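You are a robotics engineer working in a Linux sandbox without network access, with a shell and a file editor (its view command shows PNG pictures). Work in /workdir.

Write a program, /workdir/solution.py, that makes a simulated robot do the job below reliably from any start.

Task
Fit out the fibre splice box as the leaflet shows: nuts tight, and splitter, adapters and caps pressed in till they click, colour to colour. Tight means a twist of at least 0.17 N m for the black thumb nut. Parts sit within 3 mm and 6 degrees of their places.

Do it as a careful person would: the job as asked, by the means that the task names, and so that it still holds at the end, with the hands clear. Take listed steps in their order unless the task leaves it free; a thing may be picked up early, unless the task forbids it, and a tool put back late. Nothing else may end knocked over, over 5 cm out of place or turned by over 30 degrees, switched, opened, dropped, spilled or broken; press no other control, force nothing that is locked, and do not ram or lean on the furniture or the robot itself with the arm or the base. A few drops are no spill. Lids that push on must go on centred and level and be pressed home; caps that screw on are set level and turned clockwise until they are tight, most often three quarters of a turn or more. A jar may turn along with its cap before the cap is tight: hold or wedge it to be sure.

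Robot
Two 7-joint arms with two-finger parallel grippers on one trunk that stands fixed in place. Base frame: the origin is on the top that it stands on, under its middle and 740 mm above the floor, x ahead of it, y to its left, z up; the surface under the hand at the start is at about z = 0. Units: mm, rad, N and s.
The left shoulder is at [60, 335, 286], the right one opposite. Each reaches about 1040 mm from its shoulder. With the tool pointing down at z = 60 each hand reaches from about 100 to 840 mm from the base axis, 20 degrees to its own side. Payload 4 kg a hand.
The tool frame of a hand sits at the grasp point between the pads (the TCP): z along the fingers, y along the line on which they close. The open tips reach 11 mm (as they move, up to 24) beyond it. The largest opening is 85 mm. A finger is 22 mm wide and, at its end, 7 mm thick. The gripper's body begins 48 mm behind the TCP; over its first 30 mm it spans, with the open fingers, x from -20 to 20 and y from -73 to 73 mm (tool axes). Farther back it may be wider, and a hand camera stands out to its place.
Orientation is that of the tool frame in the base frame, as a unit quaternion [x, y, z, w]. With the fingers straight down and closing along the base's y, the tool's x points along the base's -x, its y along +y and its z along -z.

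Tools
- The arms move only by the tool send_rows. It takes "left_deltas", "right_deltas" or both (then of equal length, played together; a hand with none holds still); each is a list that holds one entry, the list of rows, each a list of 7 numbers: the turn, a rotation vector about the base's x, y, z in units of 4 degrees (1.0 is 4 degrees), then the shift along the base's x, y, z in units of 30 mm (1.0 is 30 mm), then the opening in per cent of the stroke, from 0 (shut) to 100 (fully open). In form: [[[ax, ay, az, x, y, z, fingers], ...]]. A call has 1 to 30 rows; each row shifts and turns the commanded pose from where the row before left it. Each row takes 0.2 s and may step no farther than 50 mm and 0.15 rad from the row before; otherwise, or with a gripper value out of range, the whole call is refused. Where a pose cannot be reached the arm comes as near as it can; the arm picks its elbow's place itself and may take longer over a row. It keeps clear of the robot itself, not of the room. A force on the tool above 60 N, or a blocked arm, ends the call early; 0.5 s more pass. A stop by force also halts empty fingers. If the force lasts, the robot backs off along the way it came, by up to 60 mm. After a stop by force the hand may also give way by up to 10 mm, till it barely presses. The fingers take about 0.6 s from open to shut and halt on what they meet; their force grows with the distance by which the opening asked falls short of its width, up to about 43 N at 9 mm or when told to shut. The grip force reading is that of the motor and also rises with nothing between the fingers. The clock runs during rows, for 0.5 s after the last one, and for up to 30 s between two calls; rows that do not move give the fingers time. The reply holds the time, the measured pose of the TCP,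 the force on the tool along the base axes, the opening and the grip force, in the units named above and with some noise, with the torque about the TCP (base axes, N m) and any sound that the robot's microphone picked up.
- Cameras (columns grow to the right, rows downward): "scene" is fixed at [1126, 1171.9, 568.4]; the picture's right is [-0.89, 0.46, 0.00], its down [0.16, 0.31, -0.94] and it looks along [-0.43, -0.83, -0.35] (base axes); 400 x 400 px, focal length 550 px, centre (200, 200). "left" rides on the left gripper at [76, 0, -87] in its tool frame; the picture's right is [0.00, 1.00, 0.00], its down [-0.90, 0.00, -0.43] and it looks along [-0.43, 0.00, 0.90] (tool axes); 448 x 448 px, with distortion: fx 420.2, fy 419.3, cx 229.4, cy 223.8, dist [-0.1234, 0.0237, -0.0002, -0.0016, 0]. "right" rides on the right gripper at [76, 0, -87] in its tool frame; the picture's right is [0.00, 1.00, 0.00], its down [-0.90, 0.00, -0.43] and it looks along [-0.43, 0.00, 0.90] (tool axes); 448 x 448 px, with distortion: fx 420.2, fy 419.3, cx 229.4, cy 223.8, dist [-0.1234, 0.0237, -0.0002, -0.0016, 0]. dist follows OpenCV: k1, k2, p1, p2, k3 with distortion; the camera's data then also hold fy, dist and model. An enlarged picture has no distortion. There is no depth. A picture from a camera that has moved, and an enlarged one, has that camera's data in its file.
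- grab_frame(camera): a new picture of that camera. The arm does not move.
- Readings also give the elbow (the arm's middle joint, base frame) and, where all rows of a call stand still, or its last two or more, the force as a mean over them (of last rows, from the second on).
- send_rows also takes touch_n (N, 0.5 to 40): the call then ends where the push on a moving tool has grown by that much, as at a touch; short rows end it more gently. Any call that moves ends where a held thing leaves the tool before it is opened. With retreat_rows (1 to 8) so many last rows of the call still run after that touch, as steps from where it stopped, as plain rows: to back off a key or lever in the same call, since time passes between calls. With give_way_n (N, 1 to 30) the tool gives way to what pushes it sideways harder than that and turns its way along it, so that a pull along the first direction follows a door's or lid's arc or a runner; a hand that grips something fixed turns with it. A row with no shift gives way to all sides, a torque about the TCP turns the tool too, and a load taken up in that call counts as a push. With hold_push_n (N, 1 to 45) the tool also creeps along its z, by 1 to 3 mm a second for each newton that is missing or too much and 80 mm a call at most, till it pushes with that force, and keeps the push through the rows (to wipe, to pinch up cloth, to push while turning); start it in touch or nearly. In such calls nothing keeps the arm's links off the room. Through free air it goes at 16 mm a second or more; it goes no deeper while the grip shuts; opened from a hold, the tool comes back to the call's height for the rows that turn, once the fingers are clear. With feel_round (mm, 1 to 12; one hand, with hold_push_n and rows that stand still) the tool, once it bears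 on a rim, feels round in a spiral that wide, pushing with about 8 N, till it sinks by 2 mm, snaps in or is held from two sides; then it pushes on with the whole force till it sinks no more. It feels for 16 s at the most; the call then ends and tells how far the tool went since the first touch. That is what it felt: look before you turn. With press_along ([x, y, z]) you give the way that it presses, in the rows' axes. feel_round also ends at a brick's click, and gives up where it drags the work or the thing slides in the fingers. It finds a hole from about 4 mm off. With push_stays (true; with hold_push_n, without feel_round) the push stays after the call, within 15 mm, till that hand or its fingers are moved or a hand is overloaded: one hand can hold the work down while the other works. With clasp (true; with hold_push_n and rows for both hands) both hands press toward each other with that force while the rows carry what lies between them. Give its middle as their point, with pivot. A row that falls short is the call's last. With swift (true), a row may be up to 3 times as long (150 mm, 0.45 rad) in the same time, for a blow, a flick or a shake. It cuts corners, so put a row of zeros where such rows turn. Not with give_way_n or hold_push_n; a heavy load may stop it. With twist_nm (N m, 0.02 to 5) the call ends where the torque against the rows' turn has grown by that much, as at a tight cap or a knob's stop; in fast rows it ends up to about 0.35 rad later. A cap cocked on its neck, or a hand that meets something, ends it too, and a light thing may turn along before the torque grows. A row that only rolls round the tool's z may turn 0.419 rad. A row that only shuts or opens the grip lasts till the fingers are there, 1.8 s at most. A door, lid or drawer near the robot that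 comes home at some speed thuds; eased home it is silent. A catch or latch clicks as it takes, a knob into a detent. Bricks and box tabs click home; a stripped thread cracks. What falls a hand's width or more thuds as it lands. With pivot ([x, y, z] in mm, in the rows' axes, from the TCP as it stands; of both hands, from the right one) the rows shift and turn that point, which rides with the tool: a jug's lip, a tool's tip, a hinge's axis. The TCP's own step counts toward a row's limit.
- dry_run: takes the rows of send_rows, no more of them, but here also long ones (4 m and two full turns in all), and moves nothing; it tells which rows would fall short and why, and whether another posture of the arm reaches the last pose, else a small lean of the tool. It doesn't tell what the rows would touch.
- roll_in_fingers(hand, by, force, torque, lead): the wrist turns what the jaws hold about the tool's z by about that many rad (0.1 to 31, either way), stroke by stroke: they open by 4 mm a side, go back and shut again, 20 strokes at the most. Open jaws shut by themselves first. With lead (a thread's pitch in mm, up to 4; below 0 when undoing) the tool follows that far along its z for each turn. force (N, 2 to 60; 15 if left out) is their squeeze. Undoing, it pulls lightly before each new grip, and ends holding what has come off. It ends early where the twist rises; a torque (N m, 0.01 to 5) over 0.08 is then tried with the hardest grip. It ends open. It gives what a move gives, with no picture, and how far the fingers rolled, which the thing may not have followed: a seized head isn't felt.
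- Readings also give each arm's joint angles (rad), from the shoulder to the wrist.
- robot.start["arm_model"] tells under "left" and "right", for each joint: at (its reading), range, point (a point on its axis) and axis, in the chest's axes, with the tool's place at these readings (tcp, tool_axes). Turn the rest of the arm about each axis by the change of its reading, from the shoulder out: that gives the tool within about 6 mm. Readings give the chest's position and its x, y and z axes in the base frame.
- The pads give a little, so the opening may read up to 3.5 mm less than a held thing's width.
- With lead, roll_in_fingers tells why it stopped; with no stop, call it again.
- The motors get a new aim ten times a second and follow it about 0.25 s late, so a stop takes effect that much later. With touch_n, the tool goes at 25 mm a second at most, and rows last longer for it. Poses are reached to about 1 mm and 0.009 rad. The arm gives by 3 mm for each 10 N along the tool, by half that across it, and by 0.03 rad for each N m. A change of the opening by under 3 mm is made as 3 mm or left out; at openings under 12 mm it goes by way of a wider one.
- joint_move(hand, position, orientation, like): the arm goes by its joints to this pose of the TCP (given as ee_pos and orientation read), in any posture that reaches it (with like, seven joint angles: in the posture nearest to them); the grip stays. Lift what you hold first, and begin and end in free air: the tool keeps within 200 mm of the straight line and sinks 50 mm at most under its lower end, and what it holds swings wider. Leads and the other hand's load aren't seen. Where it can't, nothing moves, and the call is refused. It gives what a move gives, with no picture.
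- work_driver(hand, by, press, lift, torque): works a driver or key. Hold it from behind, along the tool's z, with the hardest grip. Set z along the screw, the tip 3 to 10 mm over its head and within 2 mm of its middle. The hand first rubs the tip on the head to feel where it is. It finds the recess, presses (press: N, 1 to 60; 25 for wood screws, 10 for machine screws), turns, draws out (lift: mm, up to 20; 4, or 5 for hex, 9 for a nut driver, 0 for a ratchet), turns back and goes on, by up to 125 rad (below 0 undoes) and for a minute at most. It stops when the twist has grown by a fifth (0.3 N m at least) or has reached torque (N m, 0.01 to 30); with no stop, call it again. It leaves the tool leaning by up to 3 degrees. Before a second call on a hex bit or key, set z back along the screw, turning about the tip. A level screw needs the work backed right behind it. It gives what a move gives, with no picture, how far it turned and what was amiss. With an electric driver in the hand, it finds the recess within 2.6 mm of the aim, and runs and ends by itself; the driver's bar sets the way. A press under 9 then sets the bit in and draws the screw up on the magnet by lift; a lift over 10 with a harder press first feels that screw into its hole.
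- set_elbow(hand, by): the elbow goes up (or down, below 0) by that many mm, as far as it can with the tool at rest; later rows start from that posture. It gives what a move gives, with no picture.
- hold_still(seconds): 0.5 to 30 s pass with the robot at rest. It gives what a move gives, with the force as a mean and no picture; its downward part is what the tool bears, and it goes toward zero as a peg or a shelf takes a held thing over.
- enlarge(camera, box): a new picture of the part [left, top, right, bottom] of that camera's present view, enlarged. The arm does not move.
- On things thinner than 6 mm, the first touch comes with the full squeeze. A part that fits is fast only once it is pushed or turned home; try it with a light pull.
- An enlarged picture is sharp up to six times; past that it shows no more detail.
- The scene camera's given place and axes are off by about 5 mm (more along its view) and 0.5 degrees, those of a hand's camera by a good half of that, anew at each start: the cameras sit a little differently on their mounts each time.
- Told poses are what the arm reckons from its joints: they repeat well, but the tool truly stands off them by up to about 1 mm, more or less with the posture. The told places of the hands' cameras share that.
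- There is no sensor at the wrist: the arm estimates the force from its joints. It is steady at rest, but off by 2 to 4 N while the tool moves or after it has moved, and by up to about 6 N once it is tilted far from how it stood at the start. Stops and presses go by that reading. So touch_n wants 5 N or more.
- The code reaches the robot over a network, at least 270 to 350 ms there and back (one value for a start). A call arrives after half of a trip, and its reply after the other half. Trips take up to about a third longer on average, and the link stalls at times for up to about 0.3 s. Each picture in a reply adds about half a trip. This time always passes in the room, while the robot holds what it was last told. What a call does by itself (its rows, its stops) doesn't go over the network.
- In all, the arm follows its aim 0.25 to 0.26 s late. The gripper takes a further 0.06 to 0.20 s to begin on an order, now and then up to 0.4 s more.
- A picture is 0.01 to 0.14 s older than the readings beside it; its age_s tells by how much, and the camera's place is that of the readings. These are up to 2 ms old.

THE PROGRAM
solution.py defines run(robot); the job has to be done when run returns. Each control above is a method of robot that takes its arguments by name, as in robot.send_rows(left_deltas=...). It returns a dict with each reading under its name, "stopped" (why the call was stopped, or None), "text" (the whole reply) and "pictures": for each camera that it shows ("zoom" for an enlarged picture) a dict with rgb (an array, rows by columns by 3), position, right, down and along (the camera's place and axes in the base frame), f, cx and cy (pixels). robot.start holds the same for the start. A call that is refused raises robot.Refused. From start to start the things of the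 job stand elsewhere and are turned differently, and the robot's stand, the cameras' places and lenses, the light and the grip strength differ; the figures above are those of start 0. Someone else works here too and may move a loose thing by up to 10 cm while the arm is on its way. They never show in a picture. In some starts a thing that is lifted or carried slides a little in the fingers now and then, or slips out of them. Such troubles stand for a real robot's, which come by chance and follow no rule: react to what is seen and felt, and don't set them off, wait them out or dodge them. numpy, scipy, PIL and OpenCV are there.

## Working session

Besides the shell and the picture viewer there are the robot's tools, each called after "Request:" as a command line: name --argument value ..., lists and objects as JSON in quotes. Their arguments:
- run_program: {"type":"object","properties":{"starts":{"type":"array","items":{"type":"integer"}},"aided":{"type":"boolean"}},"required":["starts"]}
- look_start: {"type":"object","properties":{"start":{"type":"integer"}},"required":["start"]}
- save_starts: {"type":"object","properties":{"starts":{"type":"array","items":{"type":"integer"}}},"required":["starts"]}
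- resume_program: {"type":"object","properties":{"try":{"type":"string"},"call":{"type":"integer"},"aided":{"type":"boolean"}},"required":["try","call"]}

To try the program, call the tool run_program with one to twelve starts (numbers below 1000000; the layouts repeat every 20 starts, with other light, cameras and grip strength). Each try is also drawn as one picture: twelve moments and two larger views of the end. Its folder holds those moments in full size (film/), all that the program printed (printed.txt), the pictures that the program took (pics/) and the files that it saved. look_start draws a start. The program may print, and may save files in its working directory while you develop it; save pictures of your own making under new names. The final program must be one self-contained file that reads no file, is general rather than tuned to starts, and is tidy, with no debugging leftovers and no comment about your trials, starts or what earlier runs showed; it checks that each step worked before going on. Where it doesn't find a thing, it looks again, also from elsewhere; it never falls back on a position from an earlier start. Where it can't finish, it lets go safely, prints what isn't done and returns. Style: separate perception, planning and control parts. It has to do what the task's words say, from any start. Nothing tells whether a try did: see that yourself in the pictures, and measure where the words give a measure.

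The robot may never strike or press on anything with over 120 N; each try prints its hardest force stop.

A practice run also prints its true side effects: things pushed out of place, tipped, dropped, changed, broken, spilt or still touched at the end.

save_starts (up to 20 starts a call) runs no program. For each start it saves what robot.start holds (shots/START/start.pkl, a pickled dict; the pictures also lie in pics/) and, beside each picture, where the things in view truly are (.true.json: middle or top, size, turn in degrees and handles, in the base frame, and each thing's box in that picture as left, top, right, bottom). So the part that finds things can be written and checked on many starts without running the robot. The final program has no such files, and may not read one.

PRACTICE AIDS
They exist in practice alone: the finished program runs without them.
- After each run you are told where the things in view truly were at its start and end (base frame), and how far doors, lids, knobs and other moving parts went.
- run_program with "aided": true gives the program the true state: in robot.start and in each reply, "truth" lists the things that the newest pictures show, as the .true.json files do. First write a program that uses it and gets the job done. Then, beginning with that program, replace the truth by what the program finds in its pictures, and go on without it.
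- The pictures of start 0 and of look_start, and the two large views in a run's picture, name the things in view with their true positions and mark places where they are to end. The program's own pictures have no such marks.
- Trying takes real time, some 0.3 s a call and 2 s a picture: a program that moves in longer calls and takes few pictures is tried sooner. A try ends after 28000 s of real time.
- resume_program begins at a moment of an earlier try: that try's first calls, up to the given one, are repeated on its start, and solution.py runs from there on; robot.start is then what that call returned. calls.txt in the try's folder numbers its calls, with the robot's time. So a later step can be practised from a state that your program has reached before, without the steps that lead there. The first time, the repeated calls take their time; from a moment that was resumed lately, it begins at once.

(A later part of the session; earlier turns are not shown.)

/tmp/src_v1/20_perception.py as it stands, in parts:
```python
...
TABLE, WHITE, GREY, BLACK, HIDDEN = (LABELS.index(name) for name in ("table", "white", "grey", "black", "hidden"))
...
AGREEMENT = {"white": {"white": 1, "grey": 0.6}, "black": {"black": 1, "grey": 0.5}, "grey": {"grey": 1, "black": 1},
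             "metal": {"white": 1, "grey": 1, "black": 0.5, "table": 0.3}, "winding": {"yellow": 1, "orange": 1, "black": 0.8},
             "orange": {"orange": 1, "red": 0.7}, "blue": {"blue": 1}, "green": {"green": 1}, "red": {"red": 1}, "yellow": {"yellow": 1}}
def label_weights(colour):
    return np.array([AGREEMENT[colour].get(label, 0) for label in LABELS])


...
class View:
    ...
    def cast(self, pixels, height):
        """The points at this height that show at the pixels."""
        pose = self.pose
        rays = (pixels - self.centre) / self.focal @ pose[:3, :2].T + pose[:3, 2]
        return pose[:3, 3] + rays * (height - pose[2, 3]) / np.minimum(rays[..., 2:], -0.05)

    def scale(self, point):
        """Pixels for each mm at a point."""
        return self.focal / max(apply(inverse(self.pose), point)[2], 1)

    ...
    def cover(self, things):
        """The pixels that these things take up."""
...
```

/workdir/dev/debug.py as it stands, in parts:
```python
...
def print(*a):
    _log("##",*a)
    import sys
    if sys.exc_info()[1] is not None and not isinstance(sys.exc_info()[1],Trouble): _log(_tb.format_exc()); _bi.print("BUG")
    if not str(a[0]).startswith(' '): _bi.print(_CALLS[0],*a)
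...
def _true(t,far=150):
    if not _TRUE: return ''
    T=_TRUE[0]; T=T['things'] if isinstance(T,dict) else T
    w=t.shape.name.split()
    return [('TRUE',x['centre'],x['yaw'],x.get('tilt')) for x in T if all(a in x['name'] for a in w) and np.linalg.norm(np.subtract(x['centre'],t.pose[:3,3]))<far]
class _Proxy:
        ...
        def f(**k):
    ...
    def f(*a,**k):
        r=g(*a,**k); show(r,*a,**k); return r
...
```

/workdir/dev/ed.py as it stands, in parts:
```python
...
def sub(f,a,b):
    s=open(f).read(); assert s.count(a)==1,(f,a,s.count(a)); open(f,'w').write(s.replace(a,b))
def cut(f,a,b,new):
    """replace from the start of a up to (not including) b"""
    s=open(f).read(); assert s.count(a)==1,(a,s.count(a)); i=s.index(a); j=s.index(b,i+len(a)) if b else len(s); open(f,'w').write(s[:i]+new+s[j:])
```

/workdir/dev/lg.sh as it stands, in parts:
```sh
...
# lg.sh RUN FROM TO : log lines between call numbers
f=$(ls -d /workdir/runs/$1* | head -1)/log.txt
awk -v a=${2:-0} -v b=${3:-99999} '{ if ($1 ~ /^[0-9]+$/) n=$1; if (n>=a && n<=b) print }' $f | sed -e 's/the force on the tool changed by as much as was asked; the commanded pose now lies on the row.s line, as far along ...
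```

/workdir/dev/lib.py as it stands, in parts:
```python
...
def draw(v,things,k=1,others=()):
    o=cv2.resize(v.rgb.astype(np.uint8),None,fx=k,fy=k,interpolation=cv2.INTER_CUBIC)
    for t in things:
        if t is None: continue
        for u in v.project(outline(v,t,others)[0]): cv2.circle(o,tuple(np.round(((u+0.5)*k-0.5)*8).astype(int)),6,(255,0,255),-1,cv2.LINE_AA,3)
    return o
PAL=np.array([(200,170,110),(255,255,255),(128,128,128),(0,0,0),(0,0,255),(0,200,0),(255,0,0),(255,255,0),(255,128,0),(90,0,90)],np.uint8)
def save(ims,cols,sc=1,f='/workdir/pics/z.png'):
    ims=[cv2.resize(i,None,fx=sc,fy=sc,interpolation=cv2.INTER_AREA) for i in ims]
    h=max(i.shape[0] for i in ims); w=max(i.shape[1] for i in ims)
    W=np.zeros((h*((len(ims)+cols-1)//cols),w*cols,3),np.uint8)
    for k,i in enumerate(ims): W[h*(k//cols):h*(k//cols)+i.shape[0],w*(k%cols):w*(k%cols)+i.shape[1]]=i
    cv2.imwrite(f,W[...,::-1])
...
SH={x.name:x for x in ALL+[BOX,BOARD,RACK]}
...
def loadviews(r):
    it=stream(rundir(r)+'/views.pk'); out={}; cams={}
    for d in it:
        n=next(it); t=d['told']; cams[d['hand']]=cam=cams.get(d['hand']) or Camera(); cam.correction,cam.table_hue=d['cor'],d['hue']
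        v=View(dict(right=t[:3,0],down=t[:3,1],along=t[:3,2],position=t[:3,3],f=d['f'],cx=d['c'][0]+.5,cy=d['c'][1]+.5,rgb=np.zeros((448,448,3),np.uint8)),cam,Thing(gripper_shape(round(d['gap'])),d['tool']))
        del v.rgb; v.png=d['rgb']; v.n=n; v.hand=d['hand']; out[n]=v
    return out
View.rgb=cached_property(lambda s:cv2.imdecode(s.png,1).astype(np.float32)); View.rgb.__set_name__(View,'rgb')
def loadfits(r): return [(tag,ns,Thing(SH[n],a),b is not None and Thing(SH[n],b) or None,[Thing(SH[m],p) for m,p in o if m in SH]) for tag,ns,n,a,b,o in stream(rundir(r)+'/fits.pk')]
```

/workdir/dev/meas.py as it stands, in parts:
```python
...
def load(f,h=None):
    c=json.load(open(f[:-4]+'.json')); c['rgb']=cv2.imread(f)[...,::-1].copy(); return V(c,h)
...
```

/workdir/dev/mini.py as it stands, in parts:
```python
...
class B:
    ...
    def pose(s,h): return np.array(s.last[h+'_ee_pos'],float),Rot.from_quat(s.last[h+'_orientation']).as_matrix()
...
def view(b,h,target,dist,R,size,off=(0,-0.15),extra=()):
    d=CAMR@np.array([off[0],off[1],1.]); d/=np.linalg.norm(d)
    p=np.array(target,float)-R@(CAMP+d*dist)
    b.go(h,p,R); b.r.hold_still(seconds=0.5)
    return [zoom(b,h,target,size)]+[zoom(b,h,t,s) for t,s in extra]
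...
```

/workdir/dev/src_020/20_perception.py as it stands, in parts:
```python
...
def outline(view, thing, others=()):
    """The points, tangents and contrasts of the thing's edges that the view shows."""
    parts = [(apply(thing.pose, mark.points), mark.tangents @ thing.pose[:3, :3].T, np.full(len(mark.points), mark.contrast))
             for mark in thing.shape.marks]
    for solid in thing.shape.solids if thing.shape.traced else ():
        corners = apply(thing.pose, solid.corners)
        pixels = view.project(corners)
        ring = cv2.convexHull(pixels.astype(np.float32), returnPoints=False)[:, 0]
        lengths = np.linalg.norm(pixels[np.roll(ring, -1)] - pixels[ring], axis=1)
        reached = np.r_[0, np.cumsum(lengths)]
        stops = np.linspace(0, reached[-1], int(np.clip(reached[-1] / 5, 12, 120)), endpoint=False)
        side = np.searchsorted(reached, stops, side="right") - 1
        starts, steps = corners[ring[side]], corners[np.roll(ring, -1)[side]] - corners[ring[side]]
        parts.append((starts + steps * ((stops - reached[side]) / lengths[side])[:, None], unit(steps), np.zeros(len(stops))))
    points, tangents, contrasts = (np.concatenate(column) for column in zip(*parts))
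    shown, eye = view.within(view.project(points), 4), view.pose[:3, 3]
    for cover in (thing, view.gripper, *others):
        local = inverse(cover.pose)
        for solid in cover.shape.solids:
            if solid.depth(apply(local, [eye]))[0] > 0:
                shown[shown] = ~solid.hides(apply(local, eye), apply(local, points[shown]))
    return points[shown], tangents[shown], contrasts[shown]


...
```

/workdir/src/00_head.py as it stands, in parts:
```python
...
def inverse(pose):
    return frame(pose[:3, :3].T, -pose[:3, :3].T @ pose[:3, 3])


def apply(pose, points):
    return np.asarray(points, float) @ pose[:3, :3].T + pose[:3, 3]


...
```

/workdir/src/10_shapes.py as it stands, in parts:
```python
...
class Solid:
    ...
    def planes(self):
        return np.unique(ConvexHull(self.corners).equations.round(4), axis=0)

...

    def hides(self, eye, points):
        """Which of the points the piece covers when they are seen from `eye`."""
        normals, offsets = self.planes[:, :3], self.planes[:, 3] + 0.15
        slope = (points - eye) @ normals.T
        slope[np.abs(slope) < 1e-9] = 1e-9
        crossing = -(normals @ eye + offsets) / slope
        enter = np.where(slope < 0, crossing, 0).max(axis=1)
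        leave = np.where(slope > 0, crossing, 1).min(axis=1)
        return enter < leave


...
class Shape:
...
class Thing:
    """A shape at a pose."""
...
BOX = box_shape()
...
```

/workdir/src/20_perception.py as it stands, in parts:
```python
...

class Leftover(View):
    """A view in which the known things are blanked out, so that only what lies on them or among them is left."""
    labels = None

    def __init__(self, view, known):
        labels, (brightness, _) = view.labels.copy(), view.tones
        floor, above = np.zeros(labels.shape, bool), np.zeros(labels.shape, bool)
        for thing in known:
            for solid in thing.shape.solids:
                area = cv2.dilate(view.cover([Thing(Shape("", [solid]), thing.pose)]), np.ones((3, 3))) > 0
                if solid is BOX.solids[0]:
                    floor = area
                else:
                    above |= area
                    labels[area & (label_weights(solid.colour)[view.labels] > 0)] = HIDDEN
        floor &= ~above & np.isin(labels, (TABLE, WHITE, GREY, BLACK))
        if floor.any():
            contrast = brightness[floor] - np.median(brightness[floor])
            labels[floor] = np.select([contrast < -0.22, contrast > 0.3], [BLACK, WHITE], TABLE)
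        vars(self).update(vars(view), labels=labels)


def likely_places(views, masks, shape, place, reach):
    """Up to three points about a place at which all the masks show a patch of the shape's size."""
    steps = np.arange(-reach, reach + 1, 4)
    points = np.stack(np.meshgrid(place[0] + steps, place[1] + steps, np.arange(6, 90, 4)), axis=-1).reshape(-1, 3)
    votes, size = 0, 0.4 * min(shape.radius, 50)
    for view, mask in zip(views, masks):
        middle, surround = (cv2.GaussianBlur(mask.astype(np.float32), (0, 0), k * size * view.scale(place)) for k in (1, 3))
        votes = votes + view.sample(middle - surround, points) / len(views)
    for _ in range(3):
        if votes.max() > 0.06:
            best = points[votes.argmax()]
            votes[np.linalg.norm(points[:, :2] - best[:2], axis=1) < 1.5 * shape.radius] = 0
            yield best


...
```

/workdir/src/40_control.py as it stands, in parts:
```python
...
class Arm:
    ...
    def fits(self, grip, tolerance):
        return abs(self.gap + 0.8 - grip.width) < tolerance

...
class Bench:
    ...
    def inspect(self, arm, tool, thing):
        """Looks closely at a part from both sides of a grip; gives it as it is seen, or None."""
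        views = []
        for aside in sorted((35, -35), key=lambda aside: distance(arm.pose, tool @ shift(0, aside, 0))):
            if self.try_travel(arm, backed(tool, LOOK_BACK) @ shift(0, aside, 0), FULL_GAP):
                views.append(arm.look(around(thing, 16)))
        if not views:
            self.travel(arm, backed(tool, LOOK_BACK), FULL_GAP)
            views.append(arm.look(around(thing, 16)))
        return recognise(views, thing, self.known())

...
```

```bash
cd /workdir/dev; cat > show2.py <<'E'
from lib import *
# show2.py COLS SCALE run:view[,view] ...
ims=[]
for a in sys.argv[3:]:
    r,ns=a.split(':'); V=loadviews(r); F=loadfits(r)
    for n in map(int,ns.split(',')):
        t=[f[3] for f in F if n in f[1]]; im=draw(V[n],t[-1:]); cv2.putText(im,r[-3:]+':'+str(n),(2,14),0,0.5,(255,0,255)); ims.append(im)
save(ims,int(sys.argv[1]),float(sys.argv[2]))
E
python3 show2.py 4 0.9 023_start60:377,380 023_start69:486,489 023_start68:567,570 023_start13:125 024_start119:246
```

```text
(no output)
```

View /workdir/pics/z.png

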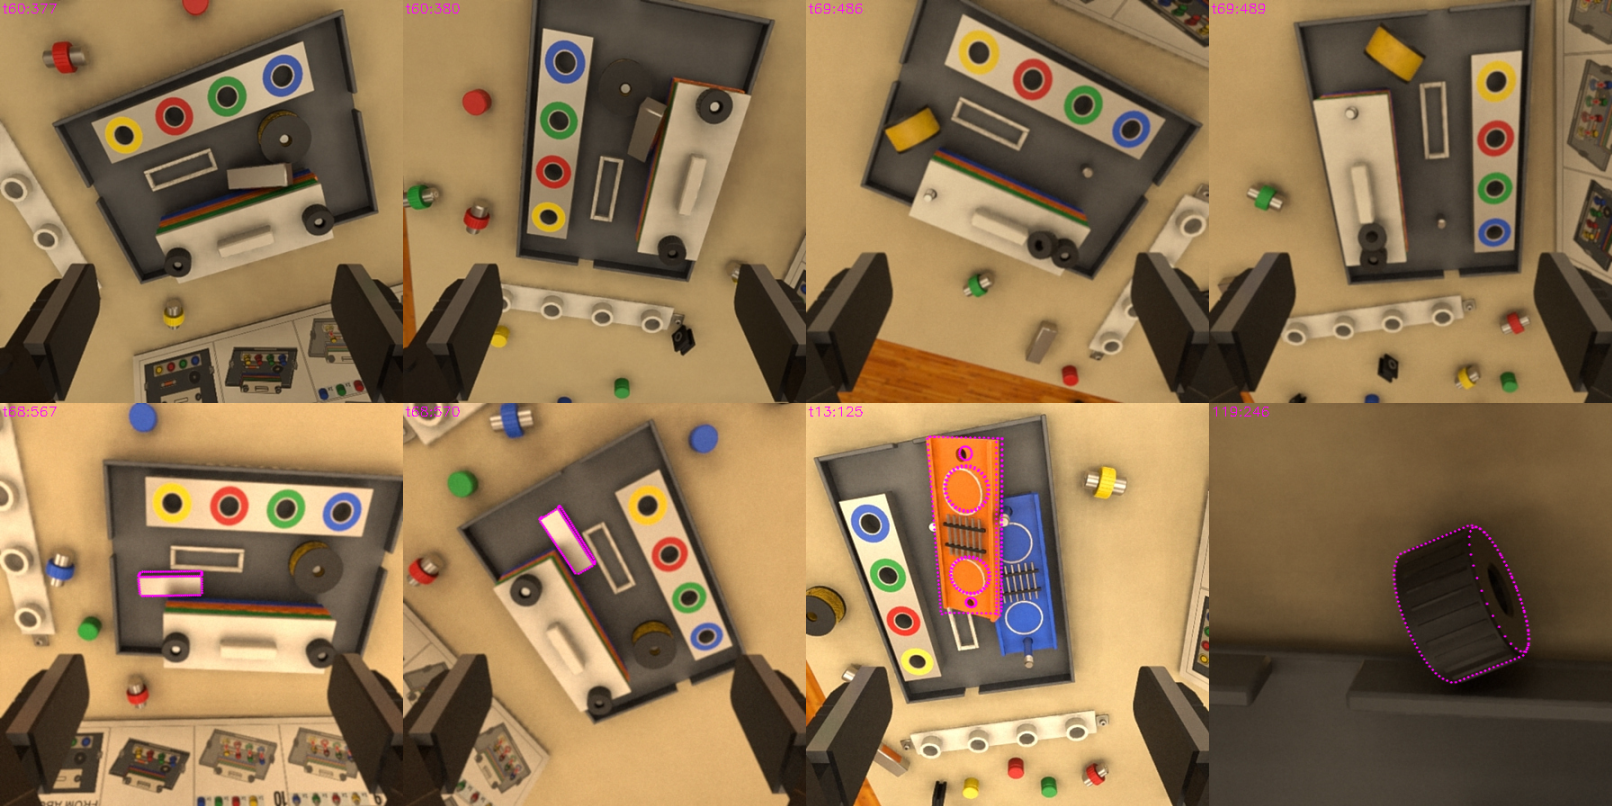

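```bash
cd /workdir/dev; cat > mkcases.py <<'E'
# cases for fallen parts: (run, shape, far views, close views, known, place, truth)
from lib import *
import re,ast,os
cases=[]
for d in sorted(glob.glob('/workdir/runs/02[3-9]_*')):
    r=os.path.basename(d)
    if not os.path.exists(d+'/fits.pk'): continue
    F=loadfits(r); L=open(d+'/log.txt').read().split('\n'); 
    for i,l in enumerate(L):
        m=re.match(r'   stock (\[\d+, \d+(, \d+)?\]) (\d) ',l)
        if not m: continue
        far=ast.literal_eval(m.group(1)); st=pickle.load(open(f'{d}/stock{far[-1]}.pk','rb')) if os.path.exists(f'{d}/stock{far[-1]}.pk') else None
        if st is None: continue
        k=int(m.group(3)); others=st[k:]
        f=[x for x in F if x[0]=='fallen160' and x[1]==far]
        if k: name,place=st[0][0],st[0][1][:3,3]
        elif f: name,place=f[0][2].shape.name,f[0][2].pose[:3,3]
        else: continue
        close=None; tr=None
        for l2 in L[i+1:i+80]:
            if l2.startswith('   stock'): break
            if l2.startswith(('   fallen','   recognise')) and name in l2 and "('TRUE'" in l2 and tr is None: tr=ast.literal_eval(l2[l2.index("[('TRUE'"):])
            m2=re.match(r'   recognise (\[[\d, ]+\]) '+name,l2)
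            if m2: close=ast.literal_eval(m2.group(1)); break
        cases.append(dict(run=r,name=name,far=far,close=close,others=others,place=place,truth=tr,lying=k))
pickle.dump(cases,open('/workdir/dev/cases.pk','wb'))
for n,c in enumerate(cases):
    box=[p for m,p in c['others'] if m=='box'][0]; p=c['place'] if not c['truth'] else min((t[1] for t in c['truth']),key=lambda t:np.linalg.norm(t-c['place']))
    q=apply(inverse(box),p); near=(np.abs(q[:2])<(175,140)).all()
    c['near']=near
    if near: print(n,c['run'],c['name'],c['far'],c['close'],c['lying'],q.round())
pickle.dump(cases,open('/workdir/dev/cases.pk','wb')); print(len(cases))
E
python3 mkcases.py | awk '{printf "%s | ", $0; if (NR%2==0) print ""}' | sed 's/023_start//g; s/024_start//g; s/  */ /g'
```

```text
0 13 orange cassette [125, 128, 131] [137, 140] 0 [-50. 16. 35.] | 1 13 orange cassette [177, 180, 183] [187, 190] 0 [-49. 16. 35.] | 
2 13 orange cassette [195, 198, 201] [205, 208] 0 [-49. 16. 35.] | 5 60 splitter [377, 380, 383] None 0 [11. -7. 20.] | 
6 60 splitter [408, 411, 414] None 0 [ 0. -0. 20.] | 7 60 splitter [451, 454, 457] [461, 464] 0 [-0. 0. 20.] | 
8 60 splitter [467, 470, 473] None 0 [-30. 14. 20.] | 9 60 splitter [498, 501, 504] None 0 [ 0. 0. 20.] | 
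10 60 grommet [535, 538, 541] [545, 548] 0 [109. -6. 19.] | 12 60 yellow adapter [807, 810, 813] None 0 [104. -57. 20.] | 
15 60 yellow adapter [899, 902, 905] None 0 [ 0. 0. 20.] | 16 60 yellow adapter [942, 945, 948] None 0 [-0. 0. 20.] | 
18 64 cover [171, 174, 177] [181, 184] 1 [-40. 122. 19.] | 19 64 cover [216, 219, 222] [228, 231] 1 [-41. 123. 19.] | 
20 64 cover [243, 246, 249] [255, 258] 1 [-42. 123. 19.] | 22 68 orange cassette [145, 148, 151] [155, 158] 0 [-64. -15. 26.] | 
23 68 thumb nut [370, 373, 376] [380, 383] 0 [89. 43. 20.] | 24 68 drum [491, 494, 497] [501, 504] 0 [-40. -49. 39.] | 
25 68 splitter [567, 570, 573] [579, 582] 0 [ 41. -11. 20.] | 26 68 splitter [611, 614, 617] [621, 624] 0 [73. 14. 20.] | 
27 68 splitter [629, 632, 635] [639, 642] 0 [73. 14. 20.] | 29 68 green adapter [867, 870, 873] [877, 880] 0 [ 52. -62. 38.] | 
32 69 cover [249, 252, 255] [259, 262] 1 [ 56. 118. 20.] | 35 69 thumb nut [420, 423, 426] None 0 [ 0. 0. 20.] | 
36 69 thumb nut [451, 454, 457] None 0 [ 0. -0. 20.] | 37 69 drum [486, 489, 492] None 0 [101. 19. 27.] | 
38 69 drum [529, 532, 535] None 0 [101. 17. 27.] | 39 69 drum [560, 563, 566] None 0 [101. 17. 27.] | 
40 69 drum [603, 606, 609] None 0 [101. 18. 27.] | 46 69 red cap [1235, 1238, 1241] [1245, 1248] 0 [-54. -30. 15.] | 
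47 70 green cassette [182, 185, 188] [192, 195] 0 [-93. -6. 28.] | 48 70 green cassette [229, 232, 235] [241, 244] 0 [-97. -22. 30.] | 
52 70 green adapter [709, 712, 715] [719, 722] 1 [152. -11. 12.] | 54 70 green cap [952, 955, 958] [962, 965] 0 [-88. 33. 16.] | 
55 70 green cap [992, 995, 998] [1002, 1005] 0 [-89. 33. 16.] | 56 70 green cap [1010, 1013, 1016] [1020, 1023] 0 [-89. 33. 16.] | 
58 72 cover [182, 185, 188] [194, 197] 1 [-52. 121. 19.] | 59 72 cover [222, 225, 228] [232, 235] 1 [-51. 120. 19.] | 
60 72 cover [256, 259, 262] [266, 269] 1 [-51. 120. 19.] | 61 74 orange cassette [116, 119, 122] [126, 129] 1 [-147. 40. 22.] | 
62 74 thumb nut [305, 308, 311] [317, 320] 0 [65. 50. 20.] | 63 74 splitter [447, 450, 453] [457, 460] 0 [ 83. -19. 20.] | 
64 74 splitter [506, 509, 512] [518, 521] 0 [105. -43. 20.] | 65 74 splitter [528, 531, 534] [540, 543] 0 [105. -39. 20.] | 
66 74 grommet [589, 592, 595] None 0 [ 53. -14. 23.] | 67 74 grommet [620, 623, 626] [632, 635] 0 [ 52. -15. 23.] | 
68 74 grommet [660, 663, 666] None 0 [ 53. -14. 23.] | 69 74 grommet [703, 706, 709] None 0 [ 52. -14. 23.] | 
70 74 grommet [734, 737, 740] None 0 [ 52. -14. 23.] | 71 74 grommet [777, 780, 783] None 0 [ 53. -14. 23.] | 
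75 75 blue cassette [97, 100, 103] [107, 110] 0 [-69. 17. 28.] | 76 75 thumb nut [236, 239, 242] [248, 251] 0 [-63. 53. 20.] | 
77 75 thumb nut [276, 279, 282] [286, 289] 0 [-20. -29. 20.] | 78 75 thumb nut [294, 297, 300] [306, 309] 0 [-20. -29. 20.] | 
80 75 splitter [487, 490, 493] [497, 500] 1 [152. -35. 7.] | 81 75 splitter [602, 605, 608] None 0 [ 0. 0. 20.] | 
82 75 grommet [635, 638, 641] [645, 648] 0 [-107. -14. 14.] | 83 75 grommet [687, 690, 693] [697, 700] 0 [-108. -13. 14.] | 
84 75 grommet [705, 708, 711] [715, 718] 0 [-108. -13. 14.] | 87 75 green adapter [923, 926, 929] None 0 [109. -67. 23.] | 
88 75 green adapter [932, 935, 938] None 0 [109. -67. 23.] | 89 75 yellow adapter [1007, 1010, 1013] [1017, 1020] 1 [ 99. -117. 12.] | 
90 75 red cap [1117, 1120, 1123] [1127, 1130] 0 [56. -9. 18.] | 91 75 yellow cap [1281, 1284, 1287] [1291, 1294] 1 [143. 26. 10.] | 
92 75 yellow cap [1330, 1333, 1336] [1340, 1343] 1 [143. 25. 10.] | 94 78 thumb nut [327, 330, 334] [340, 343] 0 [66. 52. 20.] | 
95 78 thumb nut [382, 385, 388] [394, 397] 0 [93. 54. 20.] | 96 78 grommet [548, 551, 554] [558, 561] 0 [-96. -36. 18.] | 
97 78 grommet [586, 589, 592] [596, 599] 0 [-97. -36. 18.] | 98 78 grommet [604, 607, 610] [614, 617] 0 [-97. -36. 18.] | 
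100 78 green adapter [783, 786, 789] [793, 796] 1 [ 9. -130. 12.] | 102 78 yellow adapter [957, 960, 963] [967, 970] 0 [-77. -13. 44.] | 
103 78 green cap [1073, 1076, 1079] [1085, 1088] 0 [104. -70. 16.] | 104 78 green cap [1127, 1130, 1133] [1137, 1140] 0 [103. -70. 16.] | 
105 78 green cap [1145, 1148, 1151] [1155, 1158] 0 [103. -70. 16.] | 108 82 drum [327, 330, 333] [337, 340] 0 [-84. -75. 39.] | 
109 82 drum [368, 371, 374] [378, 381] 0 [-83. -74. 39.] | 110 82 drum [384, 387, 390] [394, 397] 0 [-83. -74. 39.] | 
112 82 blue adapter [569, 572, 575] [579, 582] 0 [-80. -18. 18.] | 113 82 blue adapter [621, 624, 627] [631, 634] 0 [-81. -18. 18.] | 
114 82 blue adapter [639, 642, 645] [649, 652] 0 [-81. -18. 18.] | 116 82 green adapter [711, 714, 717] None 0 [ 0. 0. 20.] | 
117 82 green adapter [754, 757, 760] None 0 [ 0. 0. 20.] | 118 82 green adapter [788, 791, 794] None 0 [ 0. 0. 20.] | 
121 85 blue cassette [93, 96, 99] [103, 106] 0 [-13. 41. 49.] | 123 85 cover [232, 235, 238] [242, 245] 0 [-126. 47. 46.] | 
124 85 cover [293, 296, 299] [304, 307] 0 [-126. 47. 46.] | 125 85 cover [310, 313, 316] [321, 324] 0 [-126. 47. 46.] | 
128 111 thumb nut [169, 172, 175] [181, 184] 0 [-0. -0. 20.] | 129 111 thumb nut [215, 218, 221] None 0 [ 0. -0. 20.] | 
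130 114 splitter [309, 312, 315] [319, 322] 0 [ 42. -13. 20.] | 131 114 splitter [349, 352, 355] [360, 363] 0 [56. 4. 20.] | 
132 114 splitter [368, 371, 374] [378, 381] 0 [68. -4. 20.] | 133 119 thumb nut [234, 237, 240] [246, 249] 1 [146. -44. 12.] | 
134 119 thumb nut [289, 292, 295] [301, 304] 1 [143. -47. 12.] | 135 119 thumb nut [311, 314, 317] [323, 326] 1 [143. -47. 12.] | 
136 119 thumb nut [376, 379, 382] [388, 391] 1 [143. -47. 12.] | 138 | 
```

```bash
cd /workdir/dev; cat >> lib.py <<'E'
_VC={}
def case(n):
    c=dict(pickle.load(open('/workdir/dev/cases.pk','rb'))[n])
    if c['run'] not in _VC: _VC.clear(); _VC[c['run']]=loadviews(c['run'])
    V=_VC[c['run']]; c['far']=[V[k] for k in c['far']]; c['close']=[V[k] for k in c['close'] or []]
    c['others']=[Thing(SH[m],p) for m,p in c['others'] if m in SH]; c['shape']=SH[c['name']]; return c
E
cat > t16.py <<'E'
from lib import *
ims=[]
for a in sys.argv[1:]:
    c=case(int(a[:-1])); v=c['far'][0] if a[-1]=='f' else c['close'][0]
    im=v.rgb.astype(np.uint8).copy(); cv2.putText(im,a,(2,14),0,0.6,(255,0,255)); ims+=[im,PAL[Leftover(v,c['others']).labels]]
save(ims,6,0.6)
E
python3 t16.py 5f 25c 35f 58f 58c 66f 76c 108c 123c 63f 130c 80c
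```

```text
(no output)
```

View /workdir/pics/z.png

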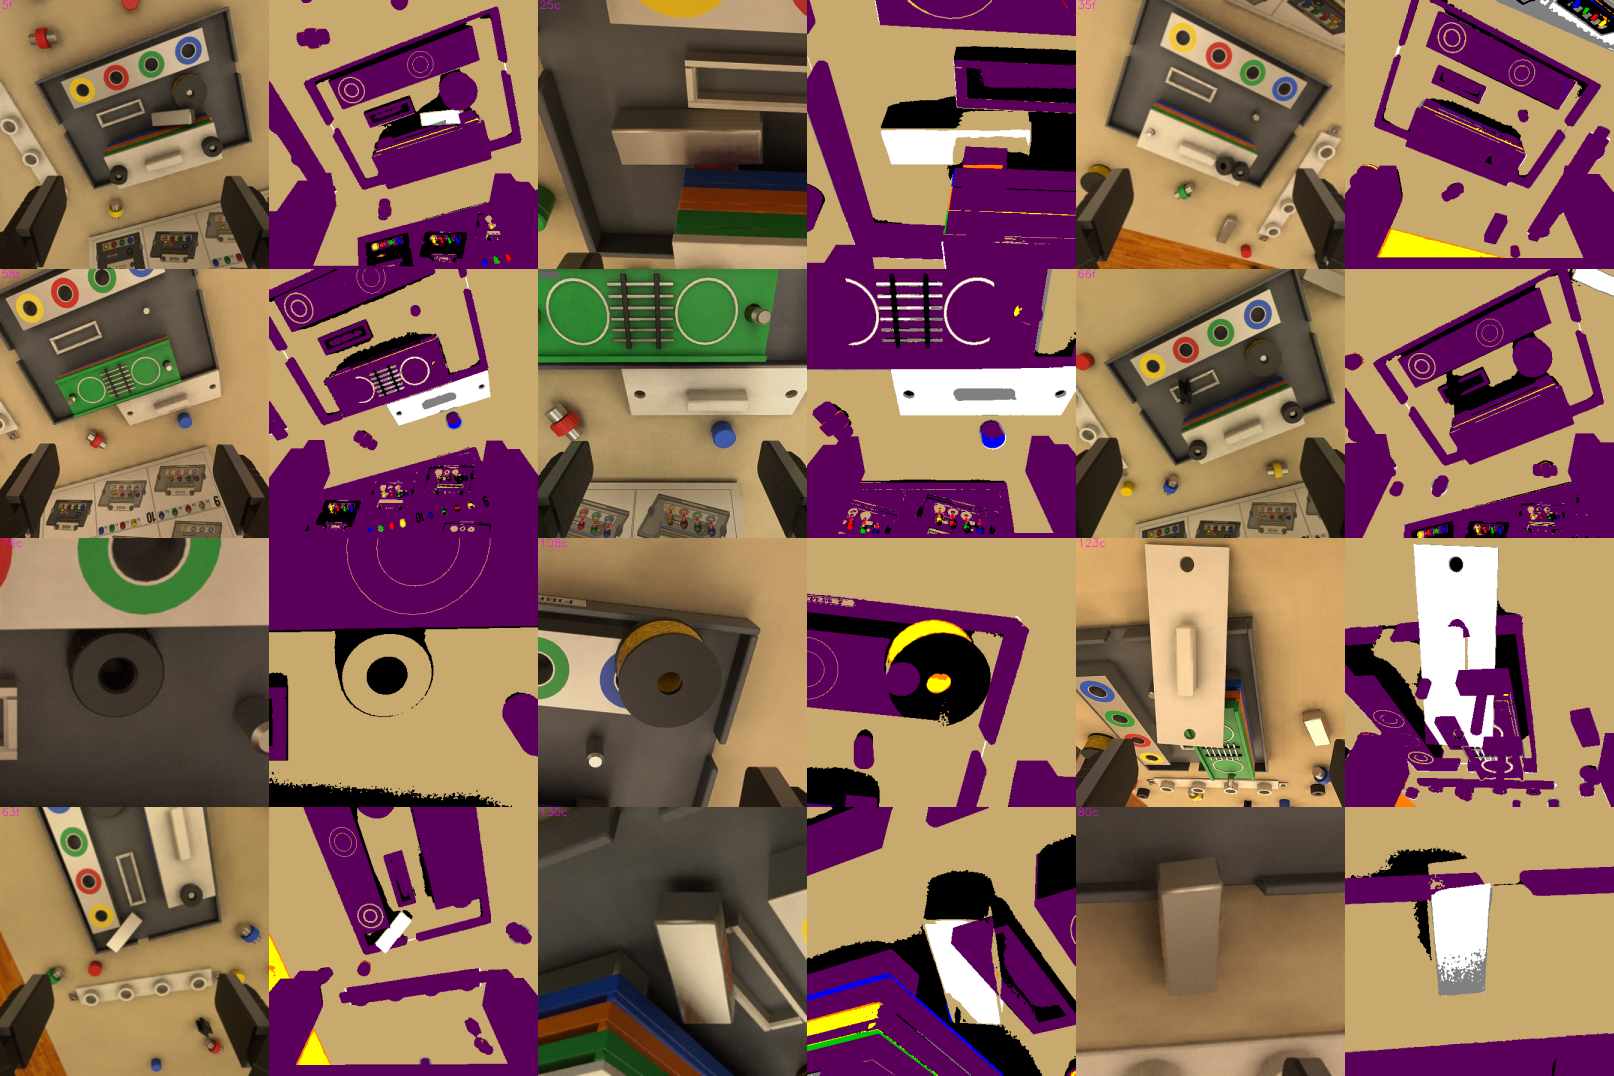

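```bash
cd /workdir/dev; cat > t17.py <<'E'
from lib import *
ims=[]
for a in sys.argv[1:]:
    c=case(int(a[:-1])); v=c['far'][0] if a[-1]=='f' else c['close'][0]
    box=c['others'][0]; fl=(v.cover([Thing(Shape('',BOX.solids[:1]),box.pose)])>0)&(v.cover([Thing(Shape('',BOX.solids[1:]),box.pose)]+c['others'][1:])==0)
    b,h=v.tones; h=cv2.GaussianBlur(h,(0,0),1.5); w=h[...,1]-h[...,0]
    im=np.clip((v.rgb/255)**0.5*300,0,255).astype(np.uint8); cv2.putText(im,a,(2,14),0,0.6,(255,0,255))
    g=lambda x,s: cv2.applyColorMap(np.clip(128+(x-np.median(x[fl]))/s*128,0,255).astype(np.uint8),cv2.COLORMAP_JET)[...,::-1]
    ims+=[im,g(b,0.6),g(w,0.2)]
save(ims,6,0.6)
E
python3 t17.py 5f 25c 66f 76c 76f 108c 82f 96f
```

```text
(no output)
```

View /workdir/pics/z.png

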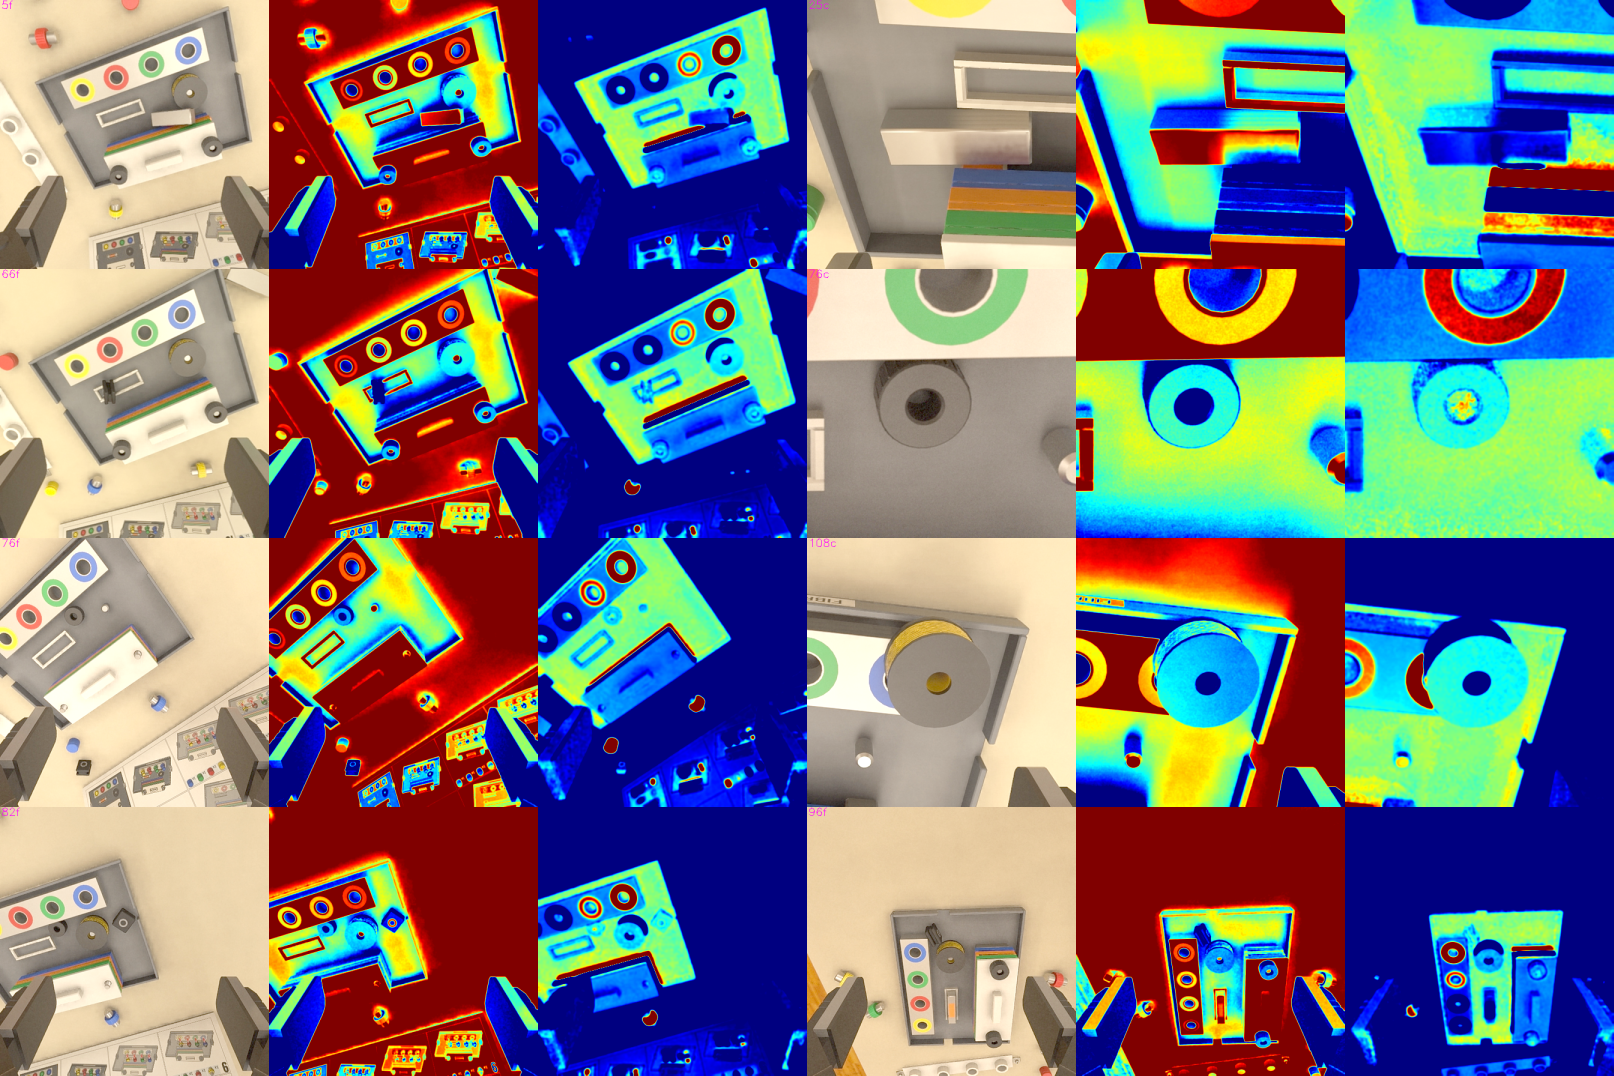

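```bash
cd /workdir/dev; cat ed.py; cat > e.py <<'E'
from ed import *
sub(S,'''    def hides(self, eye, points):
        """Which of the points the piece covers when they are seen from `eye`."""
        normals, offsets = self.planes[:, :3], self.planes[:, 3] + 0.15
''','''    def entries(self, eye, points):
        """At which share of the way from `eye` to each point the piece is met; infinite where it is not."""
        normals, offsets = self.planes[:, :3], self.planes[:, 3] + 0.15
''')
sub(S,"        return enter < leave\n","        return np.where(enter < leave, enter, math.inf)\n")
sub(P,"~solid.hides(apply(local, eye), apply(local, points[shown]))","np.isinf(solid.entries(apply(local, eye), apply(local, points[shown])))")
cut(P,"class Leftover(View):","def likely_places",'''def expected_colours(view, known):
    """For each colour of the known things, the pixels in which it should show."""
    nearest, colours = np.full(view.labels.shape, math.inf), np.full(view.labels.shape, "", object)
    for thing in known:
        local = inverse(thing.pose)
        for solid in thing.shape.solids:
            rows, columns = np.nonzero(view.cover([Thing(Shape("", [solid]), thing.pose)]))
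            entries = solid.entries(apply(local, view.pose[:3, 3]), apply(local, view.cast(np.c_[columns, rows], 0)))
            front = entries < nearest[rows, columns] + 1e-4
            nearest[rows[front], columns[front]], colours[rows[front], columns[front]] = entries[front], solid.colour
    return {colour: colours == colour for colour in AGREEMENT}


class Leftover(View):
    """A view in which the known things are blanked out, so that only what lies on them or among them is left.

    The box's grey is bluish, in light and in shade, which tells it from the black and the metal parts."""
    labels = None

    def __init__(self, view, known):
        labels, expected = view.labels.copy(), expected_colours(view, known)
        brightness, hue = view.tones
        warmth = cv2.GaussianBlur(hue[..., 0] - hue[..., 1], (0, 0), 1.2)
        grey = expected.pop("grey") & np.isin(labels, (TABLE, WHITE, GREY, BLACK))
        if grey.any():
            bare = grey & (warmth <= np.percentile(warmth[grey], 70))
            bright, warm = (tone[grey] - np.median(tone[bare]) for tone in (brightness, warmth))
            labels[grey] = np.select([warm + 0.06 * bright > 0.08, warm - 0.025 * bright > 0.04], [WHITE, BLACK], TABLE)
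        margin = np.ones((2 * math.ceil(0.5 * view.scale(view.cast(view.size / 2, 0))) + 1,) * 2)
        for colour, area in expected.items():
            labels[(cv2.dilate(area.astype(np.uint8), margin) > 0) & (label_weights(colour)[view.labels] > 0)] = HIDDEN
        vars(self).update(vars(view), labels=labels)


''')
E
python3 e.py; time python3 t16.py 5f 25c 35f 58c 66f 76c 108c 123c 82f 130c 96f 96c
```

```text
P,L,C,S='/workdir/src/20_perception.py','/workdir/src/30_planning.py','/workdir/src/40_control.py','/workdir/src/10_shapes.py'
D='/workdir/dev/debug.py'
def sub(f,a,b):
    s=open(f).read(); assert s.count(a)==1,(f,a,s.count(a)); open(f,'w').write(s.replace(a,b))
def cut(f,a,b,new):
    """replace from the start of a up to (not including) b"""
    s=open(f).read(); assert s.count(a)==1,(a,s.count(a)); i=s.index(a); j=s.index(b,i+len(a)) if b else len(s); open(f,'w').write(s[:i]+new+s[j:])
real	0m5.404s
user	0m7.779s
sys	0m0.478s
```

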